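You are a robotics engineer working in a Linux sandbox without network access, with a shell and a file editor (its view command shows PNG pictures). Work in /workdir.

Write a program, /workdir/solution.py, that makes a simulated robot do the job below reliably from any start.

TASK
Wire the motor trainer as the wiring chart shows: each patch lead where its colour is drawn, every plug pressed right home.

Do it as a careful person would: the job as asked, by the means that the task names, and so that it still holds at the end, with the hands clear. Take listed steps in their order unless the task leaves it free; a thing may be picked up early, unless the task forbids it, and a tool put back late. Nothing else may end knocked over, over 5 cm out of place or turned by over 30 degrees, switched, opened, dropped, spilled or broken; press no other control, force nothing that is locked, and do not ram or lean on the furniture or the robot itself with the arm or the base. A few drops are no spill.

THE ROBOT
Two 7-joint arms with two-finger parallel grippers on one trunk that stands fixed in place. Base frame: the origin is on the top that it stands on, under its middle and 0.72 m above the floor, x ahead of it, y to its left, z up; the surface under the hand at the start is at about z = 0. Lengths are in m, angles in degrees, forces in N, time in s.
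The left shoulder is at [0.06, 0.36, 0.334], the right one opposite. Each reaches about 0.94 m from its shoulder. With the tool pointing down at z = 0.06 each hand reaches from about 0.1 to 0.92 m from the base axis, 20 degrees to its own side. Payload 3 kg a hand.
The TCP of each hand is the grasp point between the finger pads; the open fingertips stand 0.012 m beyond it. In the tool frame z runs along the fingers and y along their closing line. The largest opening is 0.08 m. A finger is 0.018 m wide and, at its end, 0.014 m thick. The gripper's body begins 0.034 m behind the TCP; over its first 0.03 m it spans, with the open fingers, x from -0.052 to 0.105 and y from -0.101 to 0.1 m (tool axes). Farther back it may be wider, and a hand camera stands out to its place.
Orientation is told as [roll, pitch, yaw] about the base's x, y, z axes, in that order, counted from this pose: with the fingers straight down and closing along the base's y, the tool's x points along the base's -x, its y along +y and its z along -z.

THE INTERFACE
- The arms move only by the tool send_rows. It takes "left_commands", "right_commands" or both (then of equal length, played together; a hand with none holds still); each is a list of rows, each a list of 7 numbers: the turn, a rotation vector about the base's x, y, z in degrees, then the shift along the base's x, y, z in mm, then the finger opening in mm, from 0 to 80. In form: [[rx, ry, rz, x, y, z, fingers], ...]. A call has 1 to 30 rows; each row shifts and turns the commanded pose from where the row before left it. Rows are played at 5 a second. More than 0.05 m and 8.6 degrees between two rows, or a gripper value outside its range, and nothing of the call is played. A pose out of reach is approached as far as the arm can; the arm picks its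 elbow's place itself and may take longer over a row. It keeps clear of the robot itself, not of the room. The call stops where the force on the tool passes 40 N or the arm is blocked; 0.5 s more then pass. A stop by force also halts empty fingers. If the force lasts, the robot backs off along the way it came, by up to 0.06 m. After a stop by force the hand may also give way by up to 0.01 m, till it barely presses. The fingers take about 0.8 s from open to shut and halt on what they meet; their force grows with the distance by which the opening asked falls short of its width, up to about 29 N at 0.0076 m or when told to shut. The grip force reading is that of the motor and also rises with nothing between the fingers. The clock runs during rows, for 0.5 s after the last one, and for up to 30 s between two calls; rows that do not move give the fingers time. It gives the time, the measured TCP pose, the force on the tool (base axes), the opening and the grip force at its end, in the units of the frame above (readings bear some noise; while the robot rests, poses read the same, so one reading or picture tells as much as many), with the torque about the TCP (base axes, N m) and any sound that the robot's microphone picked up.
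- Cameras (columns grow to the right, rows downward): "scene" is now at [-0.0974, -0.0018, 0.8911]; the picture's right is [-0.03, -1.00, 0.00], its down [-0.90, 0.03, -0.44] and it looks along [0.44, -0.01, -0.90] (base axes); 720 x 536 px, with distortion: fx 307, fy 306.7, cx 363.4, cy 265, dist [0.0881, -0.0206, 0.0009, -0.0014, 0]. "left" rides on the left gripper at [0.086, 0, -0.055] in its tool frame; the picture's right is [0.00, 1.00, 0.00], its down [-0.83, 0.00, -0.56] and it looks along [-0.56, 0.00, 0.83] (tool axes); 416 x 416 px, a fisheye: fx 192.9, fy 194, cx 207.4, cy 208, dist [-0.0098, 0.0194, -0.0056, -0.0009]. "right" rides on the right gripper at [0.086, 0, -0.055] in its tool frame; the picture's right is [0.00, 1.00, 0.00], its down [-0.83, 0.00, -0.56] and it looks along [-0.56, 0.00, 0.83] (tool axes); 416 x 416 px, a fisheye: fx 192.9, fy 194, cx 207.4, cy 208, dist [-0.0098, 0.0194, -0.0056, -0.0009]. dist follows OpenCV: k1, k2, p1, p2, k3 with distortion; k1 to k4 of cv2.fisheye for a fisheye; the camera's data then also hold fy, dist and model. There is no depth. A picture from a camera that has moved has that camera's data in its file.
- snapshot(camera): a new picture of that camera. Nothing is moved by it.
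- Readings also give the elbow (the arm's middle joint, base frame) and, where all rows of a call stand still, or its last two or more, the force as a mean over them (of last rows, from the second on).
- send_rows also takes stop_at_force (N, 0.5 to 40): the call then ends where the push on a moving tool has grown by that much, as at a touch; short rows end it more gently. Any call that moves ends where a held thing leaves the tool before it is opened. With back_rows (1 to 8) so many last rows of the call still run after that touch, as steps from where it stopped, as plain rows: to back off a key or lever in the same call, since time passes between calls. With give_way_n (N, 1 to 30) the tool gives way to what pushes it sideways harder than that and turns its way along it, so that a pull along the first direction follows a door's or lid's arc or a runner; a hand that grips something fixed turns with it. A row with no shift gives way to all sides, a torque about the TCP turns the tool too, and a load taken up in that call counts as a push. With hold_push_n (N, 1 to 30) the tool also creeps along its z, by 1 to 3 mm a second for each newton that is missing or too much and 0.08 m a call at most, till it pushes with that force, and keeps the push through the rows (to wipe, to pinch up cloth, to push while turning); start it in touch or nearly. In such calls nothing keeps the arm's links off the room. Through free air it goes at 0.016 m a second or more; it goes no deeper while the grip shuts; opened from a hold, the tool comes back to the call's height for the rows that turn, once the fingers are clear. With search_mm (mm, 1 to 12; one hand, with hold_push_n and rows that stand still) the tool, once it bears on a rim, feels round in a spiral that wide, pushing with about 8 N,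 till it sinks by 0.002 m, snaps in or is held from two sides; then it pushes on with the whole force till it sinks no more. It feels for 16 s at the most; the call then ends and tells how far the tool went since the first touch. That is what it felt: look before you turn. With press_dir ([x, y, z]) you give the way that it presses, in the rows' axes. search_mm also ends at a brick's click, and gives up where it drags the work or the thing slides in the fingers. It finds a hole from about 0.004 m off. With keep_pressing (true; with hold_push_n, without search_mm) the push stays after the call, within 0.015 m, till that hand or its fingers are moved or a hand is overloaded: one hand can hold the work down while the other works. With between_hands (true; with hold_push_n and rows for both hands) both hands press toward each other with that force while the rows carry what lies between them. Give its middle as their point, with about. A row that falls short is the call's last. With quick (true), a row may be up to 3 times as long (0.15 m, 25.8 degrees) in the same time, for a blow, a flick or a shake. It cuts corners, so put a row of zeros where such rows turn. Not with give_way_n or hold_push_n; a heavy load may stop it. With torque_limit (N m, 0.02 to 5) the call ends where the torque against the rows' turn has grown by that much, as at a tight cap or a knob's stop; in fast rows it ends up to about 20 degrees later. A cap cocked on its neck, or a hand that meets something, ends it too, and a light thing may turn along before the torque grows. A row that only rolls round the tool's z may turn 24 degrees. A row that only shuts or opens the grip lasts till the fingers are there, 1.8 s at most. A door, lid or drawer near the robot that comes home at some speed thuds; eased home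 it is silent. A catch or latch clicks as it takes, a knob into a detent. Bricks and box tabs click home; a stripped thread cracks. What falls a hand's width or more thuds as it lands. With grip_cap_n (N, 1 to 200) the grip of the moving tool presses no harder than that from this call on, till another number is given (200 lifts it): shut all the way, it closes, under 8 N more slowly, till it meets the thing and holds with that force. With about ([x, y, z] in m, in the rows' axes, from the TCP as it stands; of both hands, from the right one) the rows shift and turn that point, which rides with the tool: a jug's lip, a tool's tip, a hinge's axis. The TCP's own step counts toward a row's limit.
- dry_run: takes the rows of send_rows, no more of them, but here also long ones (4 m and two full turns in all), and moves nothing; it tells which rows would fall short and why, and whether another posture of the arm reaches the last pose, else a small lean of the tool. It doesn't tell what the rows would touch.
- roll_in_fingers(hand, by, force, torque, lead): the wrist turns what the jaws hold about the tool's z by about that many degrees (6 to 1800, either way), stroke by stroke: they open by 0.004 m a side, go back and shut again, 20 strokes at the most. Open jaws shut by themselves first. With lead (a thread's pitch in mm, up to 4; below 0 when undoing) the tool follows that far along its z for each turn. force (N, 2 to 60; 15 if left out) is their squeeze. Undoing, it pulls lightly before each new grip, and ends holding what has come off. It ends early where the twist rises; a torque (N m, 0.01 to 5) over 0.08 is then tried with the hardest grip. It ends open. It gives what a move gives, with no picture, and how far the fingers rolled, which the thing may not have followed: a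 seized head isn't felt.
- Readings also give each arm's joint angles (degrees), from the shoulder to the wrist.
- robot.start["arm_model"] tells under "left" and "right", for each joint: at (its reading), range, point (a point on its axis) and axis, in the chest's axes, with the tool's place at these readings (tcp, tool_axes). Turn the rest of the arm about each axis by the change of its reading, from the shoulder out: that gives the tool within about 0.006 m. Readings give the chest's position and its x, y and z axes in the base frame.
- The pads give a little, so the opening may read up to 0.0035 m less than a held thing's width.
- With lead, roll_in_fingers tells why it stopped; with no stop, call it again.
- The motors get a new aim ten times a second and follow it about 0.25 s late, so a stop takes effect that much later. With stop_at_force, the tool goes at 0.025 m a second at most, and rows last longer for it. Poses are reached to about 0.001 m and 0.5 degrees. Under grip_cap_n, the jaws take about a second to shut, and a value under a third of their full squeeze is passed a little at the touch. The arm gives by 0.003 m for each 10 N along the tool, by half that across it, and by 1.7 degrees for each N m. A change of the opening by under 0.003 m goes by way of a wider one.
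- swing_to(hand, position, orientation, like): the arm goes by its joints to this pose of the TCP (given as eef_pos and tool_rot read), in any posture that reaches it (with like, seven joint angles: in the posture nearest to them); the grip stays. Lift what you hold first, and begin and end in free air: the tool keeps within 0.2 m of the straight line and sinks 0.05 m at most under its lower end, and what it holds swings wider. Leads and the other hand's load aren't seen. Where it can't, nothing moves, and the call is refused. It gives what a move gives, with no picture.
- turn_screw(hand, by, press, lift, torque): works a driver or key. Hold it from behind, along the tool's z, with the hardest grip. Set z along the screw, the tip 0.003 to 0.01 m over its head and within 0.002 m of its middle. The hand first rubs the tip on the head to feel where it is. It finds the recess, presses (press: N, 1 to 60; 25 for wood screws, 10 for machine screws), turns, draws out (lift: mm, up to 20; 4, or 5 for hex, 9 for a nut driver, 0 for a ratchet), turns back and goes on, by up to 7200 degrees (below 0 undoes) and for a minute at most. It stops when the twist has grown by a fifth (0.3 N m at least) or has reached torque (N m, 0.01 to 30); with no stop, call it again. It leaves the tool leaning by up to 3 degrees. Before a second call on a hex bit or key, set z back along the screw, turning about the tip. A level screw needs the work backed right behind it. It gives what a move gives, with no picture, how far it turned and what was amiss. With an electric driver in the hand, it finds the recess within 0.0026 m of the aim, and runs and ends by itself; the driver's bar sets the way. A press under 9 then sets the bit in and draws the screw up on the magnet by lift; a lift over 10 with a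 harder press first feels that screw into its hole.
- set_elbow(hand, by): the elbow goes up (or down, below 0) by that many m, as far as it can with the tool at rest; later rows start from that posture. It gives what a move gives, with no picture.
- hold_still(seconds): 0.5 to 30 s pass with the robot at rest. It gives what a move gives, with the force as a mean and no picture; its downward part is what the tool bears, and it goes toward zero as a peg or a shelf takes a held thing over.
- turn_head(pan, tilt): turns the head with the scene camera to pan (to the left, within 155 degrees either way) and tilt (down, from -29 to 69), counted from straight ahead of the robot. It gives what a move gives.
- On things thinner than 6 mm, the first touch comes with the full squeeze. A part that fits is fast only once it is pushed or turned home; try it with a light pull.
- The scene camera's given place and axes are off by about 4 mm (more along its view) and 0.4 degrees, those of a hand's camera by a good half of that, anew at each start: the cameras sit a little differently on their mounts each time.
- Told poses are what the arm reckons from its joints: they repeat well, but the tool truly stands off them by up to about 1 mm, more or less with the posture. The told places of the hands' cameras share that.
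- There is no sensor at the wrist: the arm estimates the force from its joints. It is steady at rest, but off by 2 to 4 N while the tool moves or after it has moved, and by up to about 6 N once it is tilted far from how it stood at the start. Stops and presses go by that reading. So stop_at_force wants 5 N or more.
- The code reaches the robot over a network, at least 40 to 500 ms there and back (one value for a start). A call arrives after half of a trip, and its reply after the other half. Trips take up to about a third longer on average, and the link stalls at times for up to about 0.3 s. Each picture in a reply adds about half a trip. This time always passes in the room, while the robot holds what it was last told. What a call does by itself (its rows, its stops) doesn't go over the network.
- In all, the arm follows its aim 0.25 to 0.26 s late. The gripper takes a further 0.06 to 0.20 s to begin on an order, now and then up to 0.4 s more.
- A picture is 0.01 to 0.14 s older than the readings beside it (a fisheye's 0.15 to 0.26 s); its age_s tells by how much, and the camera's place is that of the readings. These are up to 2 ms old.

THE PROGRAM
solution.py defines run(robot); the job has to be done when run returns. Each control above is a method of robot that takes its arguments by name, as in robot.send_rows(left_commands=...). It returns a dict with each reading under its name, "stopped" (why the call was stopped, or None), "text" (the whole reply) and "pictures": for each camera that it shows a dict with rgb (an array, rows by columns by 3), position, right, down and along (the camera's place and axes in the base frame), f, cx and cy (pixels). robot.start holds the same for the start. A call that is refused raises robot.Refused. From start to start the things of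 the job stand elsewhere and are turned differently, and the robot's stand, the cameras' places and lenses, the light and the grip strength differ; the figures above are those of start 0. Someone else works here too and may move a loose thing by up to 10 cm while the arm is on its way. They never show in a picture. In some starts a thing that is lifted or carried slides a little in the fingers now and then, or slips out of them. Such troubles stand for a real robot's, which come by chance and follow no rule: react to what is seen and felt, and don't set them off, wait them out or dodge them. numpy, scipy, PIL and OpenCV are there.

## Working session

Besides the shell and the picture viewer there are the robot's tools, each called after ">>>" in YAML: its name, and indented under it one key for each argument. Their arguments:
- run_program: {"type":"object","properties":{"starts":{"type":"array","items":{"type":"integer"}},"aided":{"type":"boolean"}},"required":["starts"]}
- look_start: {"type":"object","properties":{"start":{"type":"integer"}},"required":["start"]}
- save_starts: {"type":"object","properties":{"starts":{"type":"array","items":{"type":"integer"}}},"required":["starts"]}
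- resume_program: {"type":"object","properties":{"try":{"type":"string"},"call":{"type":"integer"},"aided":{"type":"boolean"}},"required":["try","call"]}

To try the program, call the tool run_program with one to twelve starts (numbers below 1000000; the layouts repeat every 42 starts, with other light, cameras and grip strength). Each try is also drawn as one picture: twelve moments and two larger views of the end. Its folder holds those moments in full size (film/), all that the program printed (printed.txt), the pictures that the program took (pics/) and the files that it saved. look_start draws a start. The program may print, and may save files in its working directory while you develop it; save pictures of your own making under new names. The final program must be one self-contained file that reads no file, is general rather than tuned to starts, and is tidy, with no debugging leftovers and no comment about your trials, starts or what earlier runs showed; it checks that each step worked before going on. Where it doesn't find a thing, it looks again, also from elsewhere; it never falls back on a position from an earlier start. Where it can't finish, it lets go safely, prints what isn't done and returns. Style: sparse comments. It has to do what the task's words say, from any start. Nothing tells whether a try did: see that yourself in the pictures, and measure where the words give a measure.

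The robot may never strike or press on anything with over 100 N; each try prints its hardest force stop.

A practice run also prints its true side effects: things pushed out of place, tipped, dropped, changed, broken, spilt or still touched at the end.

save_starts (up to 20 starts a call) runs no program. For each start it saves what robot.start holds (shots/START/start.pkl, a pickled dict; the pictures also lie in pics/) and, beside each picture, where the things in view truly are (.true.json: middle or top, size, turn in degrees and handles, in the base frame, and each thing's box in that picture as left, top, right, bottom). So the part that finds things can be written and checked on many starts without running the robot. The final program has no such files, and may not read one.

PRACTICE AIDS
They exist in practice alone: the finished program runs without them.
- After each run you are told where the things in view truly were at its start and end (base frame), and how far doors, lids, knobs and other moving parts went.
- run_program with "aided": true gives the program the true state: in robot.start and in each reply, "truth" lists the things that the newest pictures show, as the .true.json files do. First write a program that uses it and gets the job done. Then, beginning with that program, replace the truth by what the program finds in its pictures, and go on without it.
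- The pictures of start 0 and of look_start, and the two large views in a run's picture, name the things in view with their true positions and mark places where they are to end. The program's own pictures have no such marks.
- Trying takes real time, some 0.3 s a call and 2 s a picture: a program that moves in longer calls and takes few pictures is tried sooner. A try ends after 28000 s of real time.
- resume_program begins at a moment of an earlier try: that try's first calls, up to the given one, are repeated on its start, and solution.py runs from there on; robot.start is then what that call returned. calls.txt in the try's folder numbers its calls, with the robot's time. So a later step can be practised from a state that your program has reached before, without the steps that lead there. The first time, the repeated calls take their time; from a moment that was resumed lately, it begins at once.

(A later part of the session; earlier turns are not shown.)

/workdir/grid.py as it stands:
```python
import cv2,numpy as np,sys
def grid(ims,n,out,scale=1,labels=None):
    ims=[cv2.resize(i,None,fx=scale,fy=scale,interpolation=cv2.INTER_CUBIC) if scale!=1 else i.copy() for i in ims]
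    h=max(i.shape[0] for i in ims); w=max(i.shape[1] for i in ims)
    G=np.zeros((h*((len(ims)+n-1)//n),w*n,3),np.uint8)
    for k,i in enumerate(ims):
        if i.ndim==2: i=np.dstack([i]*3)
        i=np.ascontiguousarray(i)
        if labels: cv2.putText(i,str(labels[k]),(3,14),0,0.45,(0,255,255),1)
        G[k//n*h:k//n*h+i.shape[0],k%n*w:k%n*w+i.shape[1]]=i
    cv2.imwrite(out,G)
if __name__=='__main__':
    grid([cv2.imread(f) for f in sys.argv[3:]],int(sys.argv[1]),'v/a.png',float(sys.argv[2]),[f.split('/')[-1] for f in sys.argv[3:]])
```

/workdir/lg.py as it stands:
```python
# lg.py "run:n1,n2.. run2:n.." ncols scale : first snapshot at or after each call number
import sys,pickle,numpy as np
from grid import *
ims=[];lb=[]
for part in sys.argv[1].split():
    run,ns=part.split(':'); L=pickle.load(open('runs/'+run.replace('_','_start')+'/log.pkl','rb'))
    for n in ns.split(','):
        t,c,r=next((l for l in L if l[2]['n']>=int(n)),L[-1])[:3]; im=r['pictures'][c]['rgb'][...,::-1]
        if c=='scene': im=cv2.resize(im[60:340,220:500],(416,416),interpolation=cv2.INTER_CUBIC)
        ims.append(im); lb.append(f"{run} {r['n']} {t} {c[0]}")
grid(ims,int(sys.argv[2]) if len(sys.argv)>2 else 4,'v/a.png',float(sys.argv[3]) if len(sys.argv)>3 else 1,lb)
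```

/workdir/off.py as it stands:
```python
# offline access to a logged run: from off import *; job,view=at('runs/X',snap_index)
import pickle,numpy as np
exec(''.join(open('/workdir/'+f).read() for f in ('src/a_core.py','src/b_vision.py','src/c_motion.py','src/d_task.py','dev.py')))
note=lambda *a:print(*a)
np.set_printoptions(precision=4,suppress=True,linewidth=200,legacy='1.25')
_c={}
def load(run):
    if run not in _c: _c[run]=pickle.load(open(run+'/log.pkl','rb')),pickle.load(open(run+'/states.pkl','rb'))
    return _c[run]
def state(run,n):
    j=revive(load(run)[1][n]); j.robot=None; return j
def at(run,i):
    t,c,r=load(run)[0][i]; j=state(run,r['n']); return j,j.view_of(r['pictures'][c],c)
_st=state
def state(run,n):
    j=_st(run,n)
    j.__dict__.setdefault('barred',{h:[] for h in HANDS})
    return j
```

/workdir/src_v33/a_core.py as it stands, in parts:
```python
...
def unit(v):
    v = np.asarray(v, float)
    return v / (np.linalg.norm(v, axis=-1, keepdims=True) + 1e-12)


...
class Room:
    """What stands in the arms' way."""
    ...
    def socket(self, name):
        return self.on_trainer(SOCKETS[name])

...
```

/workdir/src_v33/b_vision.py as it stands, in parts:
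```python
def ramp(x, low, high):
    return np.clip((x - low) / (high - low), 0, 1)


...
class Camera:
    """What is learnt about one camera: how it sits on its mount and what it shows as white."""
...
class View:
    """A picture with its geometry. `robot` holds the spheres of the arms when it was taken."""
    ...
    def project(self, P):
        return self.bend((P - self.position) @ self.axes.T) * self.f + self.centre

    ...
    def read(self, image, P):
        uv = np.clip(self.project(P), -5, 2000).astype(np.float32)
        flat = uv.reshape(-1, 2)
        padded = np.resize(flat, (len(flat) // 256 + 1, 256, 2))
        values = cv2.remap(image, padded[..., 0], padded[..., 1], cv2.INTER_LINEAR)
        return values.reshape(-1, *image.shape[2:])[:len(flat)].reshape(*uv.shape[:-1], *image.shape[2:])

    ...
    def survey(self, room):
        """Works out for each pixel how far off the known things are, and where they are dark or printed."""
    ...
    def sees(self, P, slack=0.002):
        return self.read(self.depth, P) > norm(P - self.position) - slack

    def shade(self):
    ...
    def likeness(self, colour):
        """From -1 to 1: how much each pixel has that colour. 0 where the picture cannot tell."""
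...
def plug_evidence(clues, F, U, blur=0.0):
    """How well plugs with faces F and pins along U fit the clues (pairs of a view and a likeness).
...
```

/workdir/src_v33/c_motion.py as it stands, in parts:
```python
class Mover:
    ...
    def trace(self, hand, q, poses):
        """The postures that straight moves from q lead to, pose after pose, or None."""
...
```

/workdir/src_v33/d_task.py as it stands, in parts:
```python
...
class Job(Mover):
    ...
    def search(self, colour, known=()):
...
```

View /workdir/v/a.png

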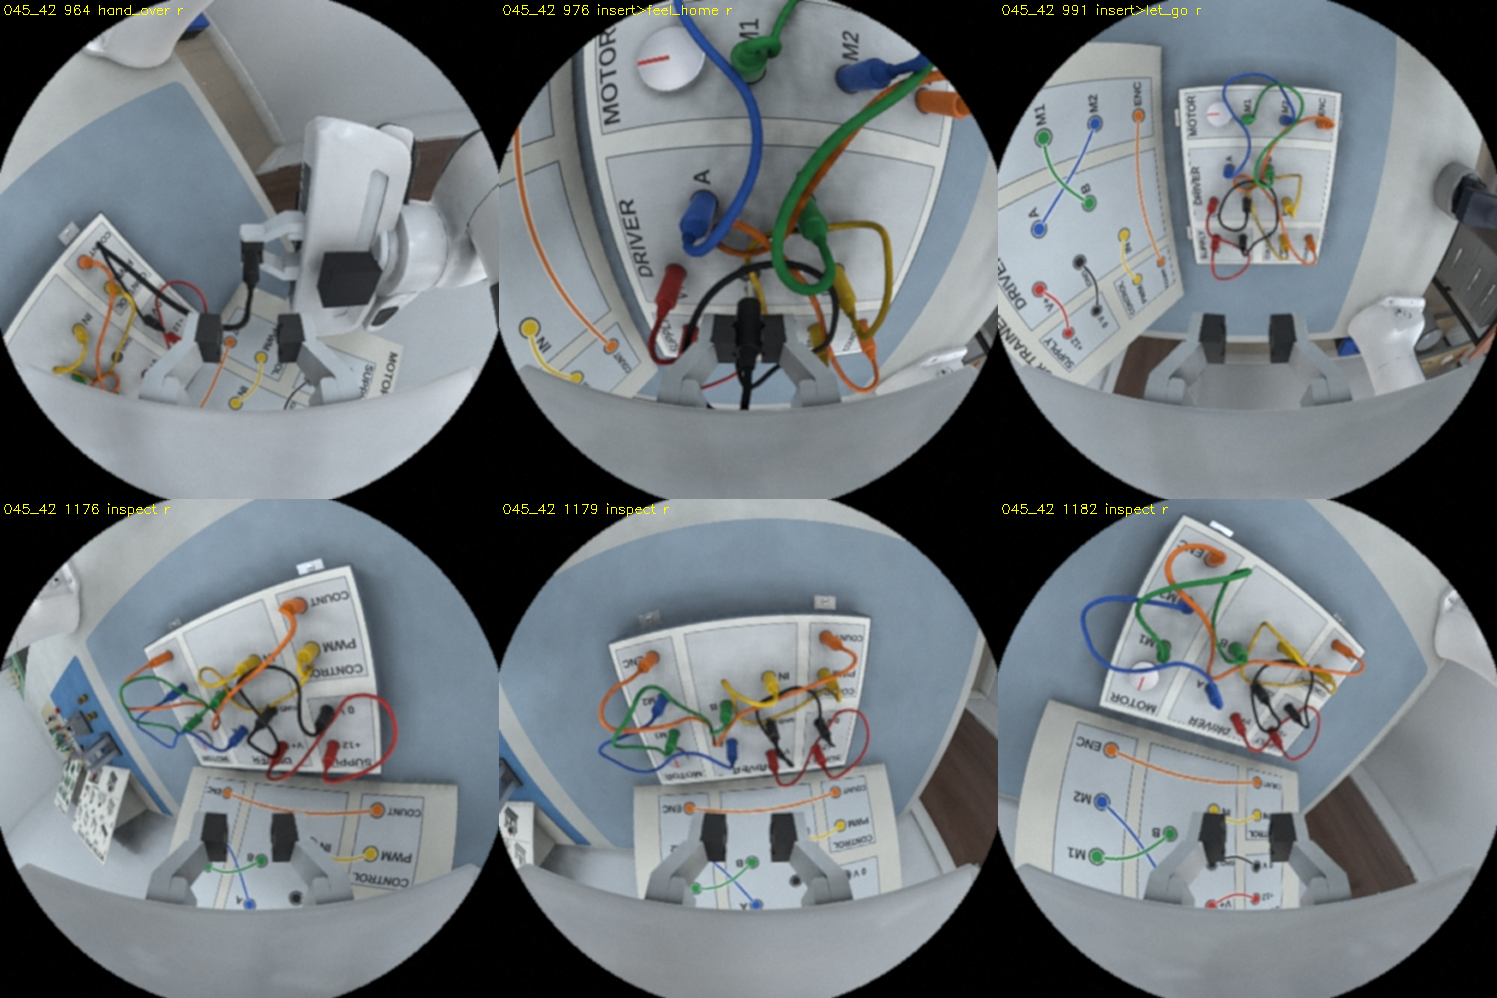

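```bash
cd /workdir && python3 - <<'EOF'
import glob,re,numpy as np
from collections import Counter
acc=Counter(); rej=Counter(); low=[]; two=[]
for d in sorted(glob.glob('runs/04[45]_start*')):
    T=open(d+'/trace.txt').read().split('\n'); s=[]
    for l in T:
        m=re.search(r'short \[\s*([-\d.]+)\s+([-\d.]+)\s+([-\d.]+)\s*\] (\w+)',l)
        if m: s.append((round(float(m.group(3))*1e4),m.group(4)[0]))
        if 'insert>let_go>grip' in l and s:
            acc[s[-1][0]]+=1
            if len(s)>1 and s[-2][0]<100: two.append(s)
            s=[]
        if 'press>pull' in l: rej[s[-1]]+=1; s=[]
        m=re.search(r'\] (\S+|0 V) (red|black|green|blue|yellow|orange) ([-\d.]+) (\d) ([\d.]+)$',l)
        if m and float(m.group(3))<0.25: low.append((d[5:],l.split()[0],*m.groups()))
print(sorted(acc.items())); print(sorted(rej.items())); print(two)
for l in low:
    if '76' not in l[0]: print(*l)
EOF
python3 lg.py "045_42:741,744,747,809,812,815" 3 1.2
```

```text
[(-3, 6), (-2, 9), (-1, 19), (0, 42), (1, 66), (2, 42), (3, 26), (4, 10), (5, 3), (6, 2), (8, 1), (9, 1), (10, 1)]
[((-105, 'F'), 1), ((13, 'T'), 1), ((17, 'T'), 1), ((20, 'F'), 1), ((22, 'T'), 2), ((23, 'F'), 1), ((24, 'F'), 1), ((24, 'T'), 3), ((25, 'F'), 1), ((25, 'T'), 1), ((26, 'F'), 3), ((27, 'F'), 3), ((27, 'T'), 2), ((28, 'F'), 4), ((28, 'T'), 1), ((29, 'F'), 5), ((30, 'F'), 3), ((31, 'F'), 1), ((32, 'F'), 10), ((33, 'F'), 4), ((34, 'F'), 1), ((35, 'F'), 1), ((39, 'F'), 1), ((40, 'F'), 1), ((41, 'F'), 2), ((42, 'F'), 1), ((49, 'F'), 2), ((50, 'F'), 2)]
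[[(164, 'F'), (18, 'F'), (6, 'T')], [(6, 'T'), (5, 'T')], [(17, 'T'), (10, 'T')], [(8, 'T'), (8, 'T')], [(15, 'T'), (9, 'T')], [(50, 'F'), (-2, 'T')], [(31, 'F'), (6, 'T')]]
044_start44 [844 +12 red 0.17 0 2.13
044_start44 [844 M1 green 0.06 1 1.62
044_start44 [844 B green 0.21 1 2.49
044_start44 [844 A blue 0.04 1 2.49
044_start44 [844 GND black -0.11 0 2.41
044_start44 [958 GND black -0.22 1 2.15
044_start44 [958 0 V black 0.19 1 2.22
044_start44 [1568 PWM yellow 0.22 2 1.39
044_start44 [1568 0 V black 0.17 0 2.11
044_start45 [749 M1 green 0.21 2 1.29
044_start56 [719 M1 green 0.24 0 1.37
044_start60 [855 M1 green 0.23 2 1.46
044_start60 [855 GND black 0.13 0 2.15
044_start79 [807 PWM yellow 0.21 4 1.56
044_start79 [807 M1 green 0.22 0 1.42
044_start79 [807 A blue 0.22 1 2.32
044_start79 [807 0 V black 0.05 0 2.31
044_start81 [763 0 V black 0.14 0 1.39
045_start118 [941 M2 blue 0.13 2 1.46
045_start118 [941 0 V black 0.24 3 1.29
045_start42 [747 B green -0.18 0 1.66
045_start42 [747 A blue 0.12 1 2.49
045_start42 [747 GND black -0.17 8 2.49
045_start42 [815 B green -0.47 0 2.41
045_start42 [815 A blue 0.1 0 2.24
045_start42 [815 GND black -0.2 0 2.24
045_start42 [942 GND black -0.37 0 2.15
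045_start52 [854 GND black 0.04 1 2.32
045_start52 [854 0 V black 0.04 0 2.13
045_start54 [864 M1 green 0.03 1 1.46
045_start54 [864 A blue 0.13 1 2.24
045_start54 [864 GND black 0.03 7 2.49
045_start58 [1013 B green -0.04 2 2.41
045_start64 [705 A blue 0.19 0 2.15
045_start64 [705 M2 blue 0.23 2 1.78
045_start64 [705 0 V black 0.23 0 2.29
```

View /workdir/v/a.png

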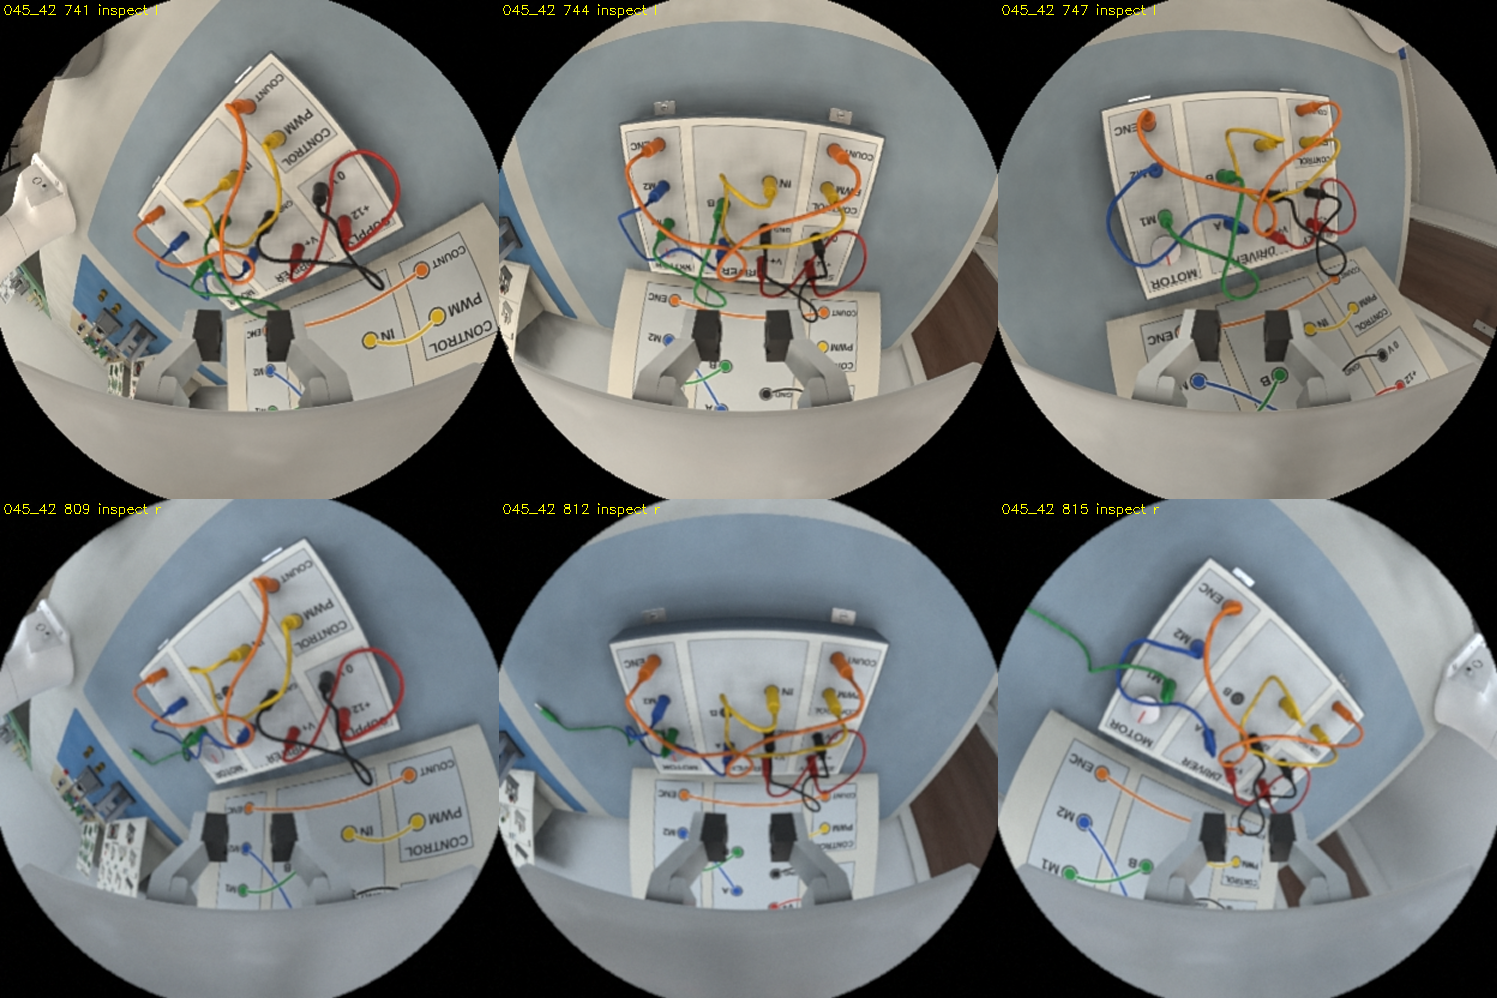

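```bash
cd /workdir && sed -n 1,330p src/b_vision.py
```

```text
def ramp(x, low, high):
    return np.clip((x - low) / (high - low), 0, 1)


def climb(score, x, spread, rounds=12, n=120):
    """Maximises a score that takes many guesses at once."""
    rng = np.random.default_rng(1)
    x, spread = np.array(x, float), np.array(spread, float)
    shape, best = np.diag(spread), x
    for _ in range(rounds):
        guesses = x + rng.normal(size=(n, len(x))) @ shape
        guesses[0], guesses[1] = x, best
        values = score(guesses)
        top = guesses[np.argsort(-values)[:n // 8]]
        best, value = top[0], values.max()
        steps = top - x
        cover = 0.3 * shape.T @ shape + 0.7 * steps.T @ steps / len(top) + np.diag(0.01 * spread + 1e-9) ** 2
        x, shape = top.mean(0), np.linalg.cholesky(cover).T
    return best, value


def box_depth(origin, rays, low, high):
    """How far rays go until they enter a box, and through which pair of faces."""
    rays = np.where(np.abs(rays) < 1e-6, 1e-6, rays)
    a, b = (np.asarray(low) - origin) / rays, (np.asarray(high) - origin) / rays
    enter, leave = np.minimum(a, b), np.maximum(a, b).min(-1)
    depth = enter.max(-1)
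    return np.where((depth < leave) & (depth > 0), depth, np.inf), enter.argmax(-1)


class Camera:
    """What is learnt about one camera: how it sits on its mount and what it shows as white."""

    def __init__(self):
        self.mount = np.zeros(6)
        self.white = np.ones(3)
        self.grid = None


class View:
    """A picture with its geometry. `robot` holds the spheres of the arms when it was taken."""

    def __init__(self, picture, camera, robot):
        self.picture, self.camera, self.robot = picture, camera, robot
        self.rgb = picture["rgb"].astype(np.float32)
        self.fisheye = picture.get("model") == "fisheye"
        self.f = np.array([picture["f"], picture.get("fy", picture["f"])])
        self.centre = np.array([picture["cx"], picture["cy"]])
        self.dist = np.array(picture.get("dist", [0] * 5), float)
        self.maps, self.depth, self.dark, self.printed = {}, None, None, None
        self.place(camera.mount)

    def place(self, mount):
        axes = np.array([self.picture[k] for k in ("right", "down", "along")])
        self.position = self.picture["position"] + mount[:3] @ axes
        self.axes = Rotation.from_rotvec(mount[3:]).as_matrix().T @ axes
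        return self

    def bend(self, q):
        d = self.dist
        if self.fisheye:
            r = norm(q[..., :2]) + 1e-12
            t = np.arctan2(r, q[..., 2])
            s = t * t
            return q[..., :2] * (t * (1 + s * (d[0] + s * (d[1] + s * (d[2] + s * d[3])))) / r)[..., None]
        a, b = np.moveaxis(q[..., :2] / np.maximum(q[..., 2:], 1e-3), -1, 0)
        s = a * a + b * b
        m = np.minimum(s, 3)
        k = 1 + m * (d[0] + m * (d[1] + m * d[4]))
        return np.stack([a * k + 2 * d[2] * a * b + d[3] * (s + 2 * a * a),
                         b * k + 2 * d[3] * a * b + d[2] * (s + 2 * b * b)], -1)

    def project(self, P):
        return self.bend((P - self.position) @ self.axes.T) * self.f + self.centre

    def local_rays(self, uv):
        want = (np.asarray(uv, float) - self.centre) / self.f
        guess = want
        for _ in range(6):
            r = norm(guess)[..., None] + 1e-12
            q = np.concatenate([guess * np.sin(r) / r, np.cos(r)] if self.fisheye else [guess, 1 + 0 * r], -1)
            guess = guess + want - self.bend(q)
        return unit(q)

    def rays(self, uv):
        return self.local_rays(uv) @ self.axes

    def read(self, image, P):
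        uv = np.clip(self.project(P), -5, 2000).astype(np.float32)
        flat = uv.reshape(-1, 2)
        padded = np.resize(flat, (len(flat) // 256 + 1, 256, 2))
        values = cv2.remap(image, padded[..., 0], padded[..., 1], cv2.INTER_LINEAR)
        return values.reshape(-1, *image.shape[2:])[:len(flat)].reshape(*uv.shape[:-1], *image.shape[2:])

    def blot(self, image, centres, radii, values):
        """Paints balls into an image."""
        ring = np.radians(np.arange(0, 360, 20))
        for centre, radius, value in zip(*np.broadcast_arrays(np.arange(len(centres)), radii, values)):
            way = centres[centre] - self.position
            away = norm(way)
            if away > 1.1 * radius and way @ self.axes[2] > away * (0.05 if self.fisheye else 0.3):
                a, b = frame(way, self.axes[0] + 0.3 * self.axes[1]).T[:2]
                rim = np.cos(ring)[:, None] * a + np.sin(ring)[:, None] * b
                rim = centres[centre] + rim * radius / np.sqrt(1 - (radius / away) ** 2)
                outline = np.clip(self.project(rim), -3000, 3000).round().astype(np.int32)
                cv2.fillConvexPoly(image, outline, float(value))

    def survey(self, room):
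        """Works out for each pixel how far off the known things are, and where they are dark or printed."""
        height, width = self.rgb.shape[:2]
        if self.camera.grid is None:
            pixels = np.stack(np.meshgrid(np.arange(width), np.arange(height)), -1)
            self.camera.grid = self.local_rays(pixels).astype(np.float32)
        rays = self.camera.grid[::2, ::2] @ self.axes
        board, dark = np.full(rays.shape[:2], np.inf), np.zeros(rays.shape[:2], bool)
        if room.chart is not None:
            foot, axes = room.chart_frame()
            half = CHART_WIDTH / 2
            board = box_depth((self.position - foot) @ axes, rays @ axes,
                              (0.008, -half, -0.02), (CHART_HEIGHT, half, -0.003))[0]
        depth = np.minimum(board, 9)
        if room.trainer is not None:
            origin, local = room.in_trainer_frame(self.position), rays @ turn(Z, room.trainer[2])
            low, high = TRAINER_HALF * [-1, -1, 0], TRAINER_HALF
            depth = np.minimum(depth, box_depth(origin, local, low, high)[0])
            reach, face = box_depth(origin, local, low - 0.0015, high + 0.0015)
            dark = np.isfinite(reach) & (face != 2)
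        self.depth, self.dark, self.printed = (
            cv2.resize(a.astype(np.float32), (width, height), interpolation=cv2.INTER_NEAREST)
            for a in (depth, dark, board == depth))
        if room.trainer is not None:
            self.blot(self.dark, room.on_trainer(LAYOUT), 0.0075, 1)
        centres, radii = self.robot
        away = norm(centres - self.position)
        order = np.argsort(-away)
        self.blot(self.depth, centres[order], radii[order], away[order])
        self.dark[self.depth < cv2.resize(depth, (width, height), interpolation=cv2.INTER_NEAREST) - 0.001] = 1
        if self.fisheye:
            self.depth[self.camera.grid[..., 2] < 0.49] = 0
        self.maps = {}
        return self

    def sees(self, P, slack=0.002):
        return self.read(self.depth, P) > norm(P - self.position) - slack

    def shade(self):
        if "shade" not in self.maps:
            rgb = self.rgb / self.camera.white.astype(np.float32)
            value = rgb.max(2)
            a, b = rgb[..., 0] - (rgb[..., 1] + rgb[..., 2]) / 2, 0.866 * (rgb[..., 1] - rgb[..., 2])
            bright = np.percentile(value[self.depth > 0][::7], 85)
            self.maps["shade"] = np.degrees(np.arctan2(b, a)), np.hypot(a, b) / (value + 8), value / bright
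        return self.maps["shade"]

    def likeness(self, colour):
        """From -1 to 1: how much each pixel has that colour. 0 where the picture cannot tell."""
        if colour not in self.maps:
            hue, saturation, value = self.shade()
            if colour == "black":
                ground = cv2.morphologyEx(value, cv2.MORPH_CLOSE, np.ones((29, 29), np.uint8)) + 0.01
                like = ramp(value / np.minimum(ground, 0.75), 0.8, 0.42) * ramp(saturation, 0.4, 0.26)
                sheen = 2 * int(0.6 / max(self.position[2], 0.13)) + 1
                like = cv2.morphologyEx(like, cv2.MORPH_CLOSE, cv2.getStructuringElement(cv2.MORPH_ELLIPSE, (sheen, sheen)))
                like = np.minimum(like, 1 - 0.5 * self.dark)
            else:
                centre, full = HUES[colour]
                off = (hue - centre + 180) % 360 - 180
                below, above = {"red": (25, 11), "orange": (11, 12), "yellow": (13, 25)}.get(colour, (25, 25))
                like = ramp(off, -below - 3, 3 - below) * ramp(off, above + 3, above - 3)
                like *= ramp(saturation, 0.22 if colour == "blue" else 0.1, 0.9 * full) * ramp(value, 0.12, 0.22)
            self.maps[colour] = (2 * like - 1).astype(np.float32)
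        return self.maps[colour]


def pieces_by(view, colour, other):
    """Into how many pieces a lead is cut where it meets another in a close picture."""
    parts = {}
    for name in (colour, other):
        like = np.where((view.depth > 0.07) & (view.printed == 0), view.likeness(name), -1)
        labels = cv2.connectedComponents((like > 0.1).astype(np.uint8))[1]
        core = cv2.erode((like > 0.5).astype(np.uint8), np.ones((2, 2), np.uint8))
        parts[name] = labels * (np.bincount(labels.ravel(), core.ravel()) > 12)[labels]
    near = cv2.dilate((parts[other] > 0).astype(np.uint8), np.ones((7, 7), np.uint8)) > 0
    count = np.count_nonzero(np.unique(parts[colour][near]))
    return min(count, 1.5) if colour == "black" else count  # shadows pass for black


def flat_grid(xs, ys, z):
    return np.stack(np.meshgrid(xs, ys, [z], indexing="ij"), -1)[:, :, 0]


def place_layout(pose):
    return np.c_[LAYOUT, np.zeros(len(LAYOUT))] @ turn(Z, pose[2]).T + [pose[0], pose[1], RING_TOP]


def find_trainer(view):
    """The pose (x, y, yaw) at which the twelve sockets fall on dark spots, or None."""
    step, pad = 0.002, 70
    xs, ys = np.arange(0.1, 0.68, step), np.arange(-0.35, 0.38, step)
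    grey = np.log(view.read(view.rgb, flat_grid(xs, ys, RING_TOP)).max(2) + 10)
    spots = cv2.morphologyEx(grey, cv2.MORPH_BLACKHAT, np.ones((13, 13), np.uint8))
    spots = cv2.GaussianBlur(spots, (0, 0), 2.0) - cv2.GaussianBlur(spots, (0, 0), 5.0)
    spots = np.pad(np.sqrt(np.clip(spots, 0, 0.25)), pad)
    best, pose = 2.6, None
    for yaw in np.arange(-36, 36.1, 1.5):
        offsets = np.round(place_layout((0, 0, yaw))[:, :2] / step).astype(int) + pad
        total = sum(spots[i:i + len(xs), j:j + len(ys)] for i, j in offsets)
        i, j = np.unravel_index(total.argmax(), total.shape)
        if total[i, j] > best:
            best, pose = total[i, j], np.array([xs[i], ys[j], yaw])
    return pose


def find_socket(view, near):
    """The middle of the dark ring next to `near`, or None if it is not seen whole."""
    steps = np.arange(-30, 31) * 0.0004
    patch = flat_grid(steps, steps, 0)
    radius, grey = norm(patch), view.rgb.max(2)
    for turns in range(5):
        values = view.read(grey, near + patch)
        light = np.percentile(values, 80) + 1
        weight = np.maximum(ramp(values, 0.8 * light, 0.5 * light), (radius < 0.004) * (turns > 1))
        weight = weight * (radius < (0.011 if turns < 2 else 0.0083)) + 1e-9
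        near = near + (patch * weight[..., None]).sum((0, 1)) / weight.sum()
    whole = 6.3 < np.sqrt(weight.sum() * 0.16 / np.pi) < 7.6 and view.sees(near + patch[::10, ::10] * 0.6, 0.02).all()
    return near if whole else None


def calibrate(views, trainer):
    """Finds the mount of the views' camera and the trainer's pose. Returns the pose, or None."""
    camera = views[0].camera
    x = np.r_[camera.mount, trainer]
    for _ in range(2):
        seen = []
        for view in views:
            view.place(x[:6])
            found = [(i, find_socket(view, P)) for i, P in enumerate(place_layout(x[6:]))]
            seen += [(view, [i for i, P in found if P is not None],
                      view.project(np.reshape([P for _, P in found if P is not None], (-1, 3))))]
        if sum(len(which) >= 5 for _, which, _ in seen) < min(3, len(views)):
            return None

        def errors(x):
            sockets = place_layout(x[6:])
            pixels = [(view.place(x[:6]).project(sockets[which]) - uv).ravel() for view, which, uv in seen]
            return np.concatenate(pixels + [0.3 * x[:3] / 0.004, 0.3 * x[3:6] / 0.008])

        fit = least_squares(errors, x, loss="soft_l1", f_scale=0.3, x_scale=[0.001] * 8 + [0.3])
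        x = fit.x
    if np.median(np.abs(fit.fun)) > 0.6:
        return None
    camera.mount = x[:6]
    for view in views:
        view.place(camera.mount)
    return x[6:]


def learn_white(view, room):
    face = room.on_trainer(flat_grid(np.linspace(-0.07, 0.05, 20), np.linspace(-0.1, 0.1, 20), 0)[..., :2])
    white = np.median(view.read(view.rgb, face).reshape(-1, 3), 0) + 1
    view.camera.white = white / white.mean()


def chart_dots(poses):
    """The twelve dots for each chart pose (x, y, yaw)."""
    up = CHART_MIDDLE + CHART_SCALE * LAYOUT[:, 0]
    lean, yaw = np.radians(CHART_LEAN), np.radians(poses[:, 2:])
    back, left = up * np.sin(lean), CHART_SCALE * LAYOUT[:, 1]
    return np.stack([poses[:, :1] + back * np.cos(yaw) - left * np.sin(yaw),
                     poses[:, 1:2] + back * np.sin(yaw) + left * np.cos(yaw), up * np.cos(lean) + 0 * yaw], -1)


def find_chart(view):
    """The pose at which the chart's dots fall on spots of ink, or None."""
    size = 0.0085 * view.f[0] / norm(view.position - [0.55, 0, 0.14])
    ink = -np.log((view.rgb / view.camera.white).min(2) + 20).astype(np.float32)
    spots = cv2.GaussianBlur(ink, (0, 0), 0.7 * size) - cv2.GaussianBlur(ink, (0, 0), 1.6 * size)
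    spots = np.sqrt(np.clip(spots, 0, 0.25))

    def score(poses):
        return view.read(spots, chart_dots(poses)).mean(1)

    poses = np.stack(np.meshgrid(np.arange(0.38, 0.64, 0.007), np.arange(-0.2, 0.3, 0.007),
                                 np.arange(-36, 37, 4.0)), -1).reshape(-1, 3)
    starts = poses[np.argsort(-score(poses))[:3]]
    pose, value = max((climb(score, start, (0.004, 0.004, 2)) for start in starts), key=lambda fit: fit[1])
    return pose if value > 0.28 else None


def read_chart(view, pose):
    """The two sockets of each colour, or None if the dots are not plain to see."""
    dots = chart_dots(pose[None])[0]
    around = np.array([(0, 0, 0), (0, 1, 0), (0, -1, 0), (0.5, 0, 0.87), (-0.5, 0, -0.87)]) * 0.002
    likeness = np.array([view.read(view.likeness(c), dots[:, None] + around).mean(1) for c in COLOURS])
    slots, chosen = linear_sum_assignment(-np.repeat(likeness, 2, 0))
    if (likeness[slots // 2, chosen] <= likeness.max(0)[chosen] - 1e-6).any() or likeness.max(0).min() < -0.4:
        return None
    return {colour: [NAMES[j] for j in chosen[2 * i:2 * i + 2]] for i, colour in enumerate(COLOURS)}


def plug_outline():
    """Points on a plug's outline: along, across, rim bulge, outward (across, along), weight."""
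    rows = [(a, s * RADIUS, 0, s, 0, 0.46 / 12) for a in np.linspace(-0.002, 0.002 - BODY, 6) for s in (-1, 1)]
    for angle in np.radians([30, 55, 125, 150]):
        rows += [(0, RADIUS * np.cos(angle), RADIUS * np.sin(angle), 0.5 * np.cos(angle), 1, 0.34 / 4)]
    rows += [(-BODY - a, s * 0.003, 0, s, 0, 0.2 / 4) for a in (0.0045, 0.007) for s in (-1, 1)]
    return np.array(rows).T


OUTLINE = plug_outline()


def plug_evidence(clues, F, U, blur=0.0):
    """How well plugs with faces F and pins along U fit the clues (pairs of a view and a likeness).

    Gives the sum of the evidence and the most that it could be for what is in sight.
    """
    along, across, bulge, out_across, out_along, weight = (a[:, None] for a in OUTLINE)
    spine = F[:, None] + along * U[:, None]
    total, most = 0, 0
    for view, like in clues:
        sight = spine - view.position
        pixel = norm(sight)[..., None] / view.f[0]
        sight = unit(sight)
        side = unit(np.cross(U[:, None], sight))
        ahead = np.cross(sight, side)
        end_on = np.abs((sight * U[:, None]).sum(2, keepdims=True))
        edge = spine + across * side + bulge * end_on * ahead
```

```bash
cd /workdir && cat > t47.py <<'EOF'
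# dataset of inspection views
from off import *
from off import _c
import glob,sys
D=[]
for run in sorted(glob.glob('runs/02[5789]_*')+glob.glob('runs/03[89]_*')+glob.glob('runs/04[45]_*')):
    try: L,S=load(run)
    except Exception: continue
    i=0
    while i<len(L):
        if L[i][0].endswith('inspect'):
            k=i
            while k<len(L) and k<i+3 and L[k][0].endswith('inspect'): k+=1
            try:
                vs=[at(run,m) for m in range(i,k)]
                j=vs[-1][0]
                D.append((run[5:],L[i][2]['n'],dict(j.room.filled),j.wiring,j.room.__dict__,[(v.picture,dict(mount=v.camera.mount,white=v.camera.white),v.robot) for _,v in vs]))
            except Exception as e: print(run,repr(e)[:80])
            i=k
        else: i+=1
    _c.clear()
pickle.dump(D,open('insp.pkl','wb')); print(len(D),sum(len(d[2]) for d in D))
EOF
time python3 t47.py
```

```text
94 990
real	0m52.683s
user	0m48.161s
sys	0m3.451s
```

```bash
cd /workdir && cat > t48.py <<'EOF'
from off import *
import sys
D=pickle.load(open('insp.pkl','rb')); grid0=None
rows=[]
for run,n,filled,wiring,rd,pics in D:
    room=Room.__new__(Room); room.__dict__.update(rd); views=[]
    for pic,cam,robot in pics:
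        c=Camera(); c.__dict__.update(cam); c.grid=grid0; views.append(View(pic,c,robot).survey(room)); 
        grid0=c.grid if len(views)<len(pics) else None
    for colour,names in wiring.items():
        for name in names:
            s=room.socket(name); vs=[v for v in views if unit(v.position-s)[2]<0.93]
            if not vs: continue
            clues=[(v,v.likeness(colour)) for v in vs]; h=np.arange(0,0.009,0.001)
            total,most=plug_evidence(clues,s+h[:,None]*Z,np.tile(-Z,(9,1))); fit=(total/(most+0.2)).max()
            b=[];o=[];crops=[]
            for v in vs:
                side=unit(np.cross(Z,s-v.position))
                P=(s+np.arange(0.012,0.027,0.002)[:,None,None]*Z+np.array([-0.002,0,0.002])[:,None]*side).reshape(-1,3)
                _,sat,val=v.shade(); seen=v.sees(P)
                bare=ramp(v.read(val,P),0.4,0.6)*ramp(v.read(sat,P),0.3,0.2)
                b.append((bare*seen).mean()); o.append(((v.read(v.likeness(colour),P)>0)*seen).mean())
                u=v.project(s+0.015*Z); crops.append(cv2.getRectSubPix(v.picture['rgb'][...,::-1].copy(),(56,56),tuple(map(float,u))))
            rows.append((run,n,name,colour,name in filled,fit,np.array(b),np.array(o),crops))
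pickle.dump(rows,open('rows.pkl','wb'))
EOF
time python3 t48.py; cat > t49.py <<'EOF'
import pickle,numpy as np,cv2
from grid import grid
R=pickle.load(open('rows.pkl','rb'))
for lab in (True,False):
    r=[x for x in R if x[4]==lab]; print(lab,len(r))
    for nm,f in (('baremax',lambda x:x[6].max()),('baremean',lambda x:x[6].mean()),('ownmean',lambda x:x[7].mean()),('ownmin',lambda x:x[7].min())):
        print('  ',nm,np.histogram([f(x) for x in r],np.linspace(0,1.0001,11))[0])
odd=[x for x in R if (x[4] and (x[6].mean()>0.15 or x[7].mean()<0.45)) or (not x[4] and (x[6].mean()<0.4 or x[7].mean()>0.3))]
odd.sort(key=lambda x:x[6].mean()); print(len(odd))
ims=[cv2.resize(np.hstack((x[8]+[0*x[8][0]]*3)[:3]),None,fx=1.5,fy=1.5,interpolation=cv2.INTER_CUBIC) for x in odd[:72]]
grid(ims,6,'v/a.png',1,[f"{x[3][:3]} {'F' if x[4] else 'e'} b{x[6].mean():.2f} o{x[7].mean():.2f} f{x[5]:.2f}" for x in odd[:72]])
EOF
python3 t49.py
```

```text
True 990
   baremax [976   2   0   0   0   1   0   0   0  11]
   baremean [978   1   0   0   0   0   0   0   2   9]
   ownmean [ 12   2   4  13  19  29  47  62  90 712]
   ownmin [ 50  21  39  26  48  25  36  64  52 629]
False 138
   baremax [  1   0   0   0   0   0   0   0   5 132]
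   baremean [  1   0   0   0   1   1   2  13  16 104]
   ownmean [133   1   3   1   0   0   0   0   0   0]
   ownmin [138   0   0   0   0   0   0   0   0   0]
43
real	0m28.334s
user	0m27.943s
sys	0m0.720s
```

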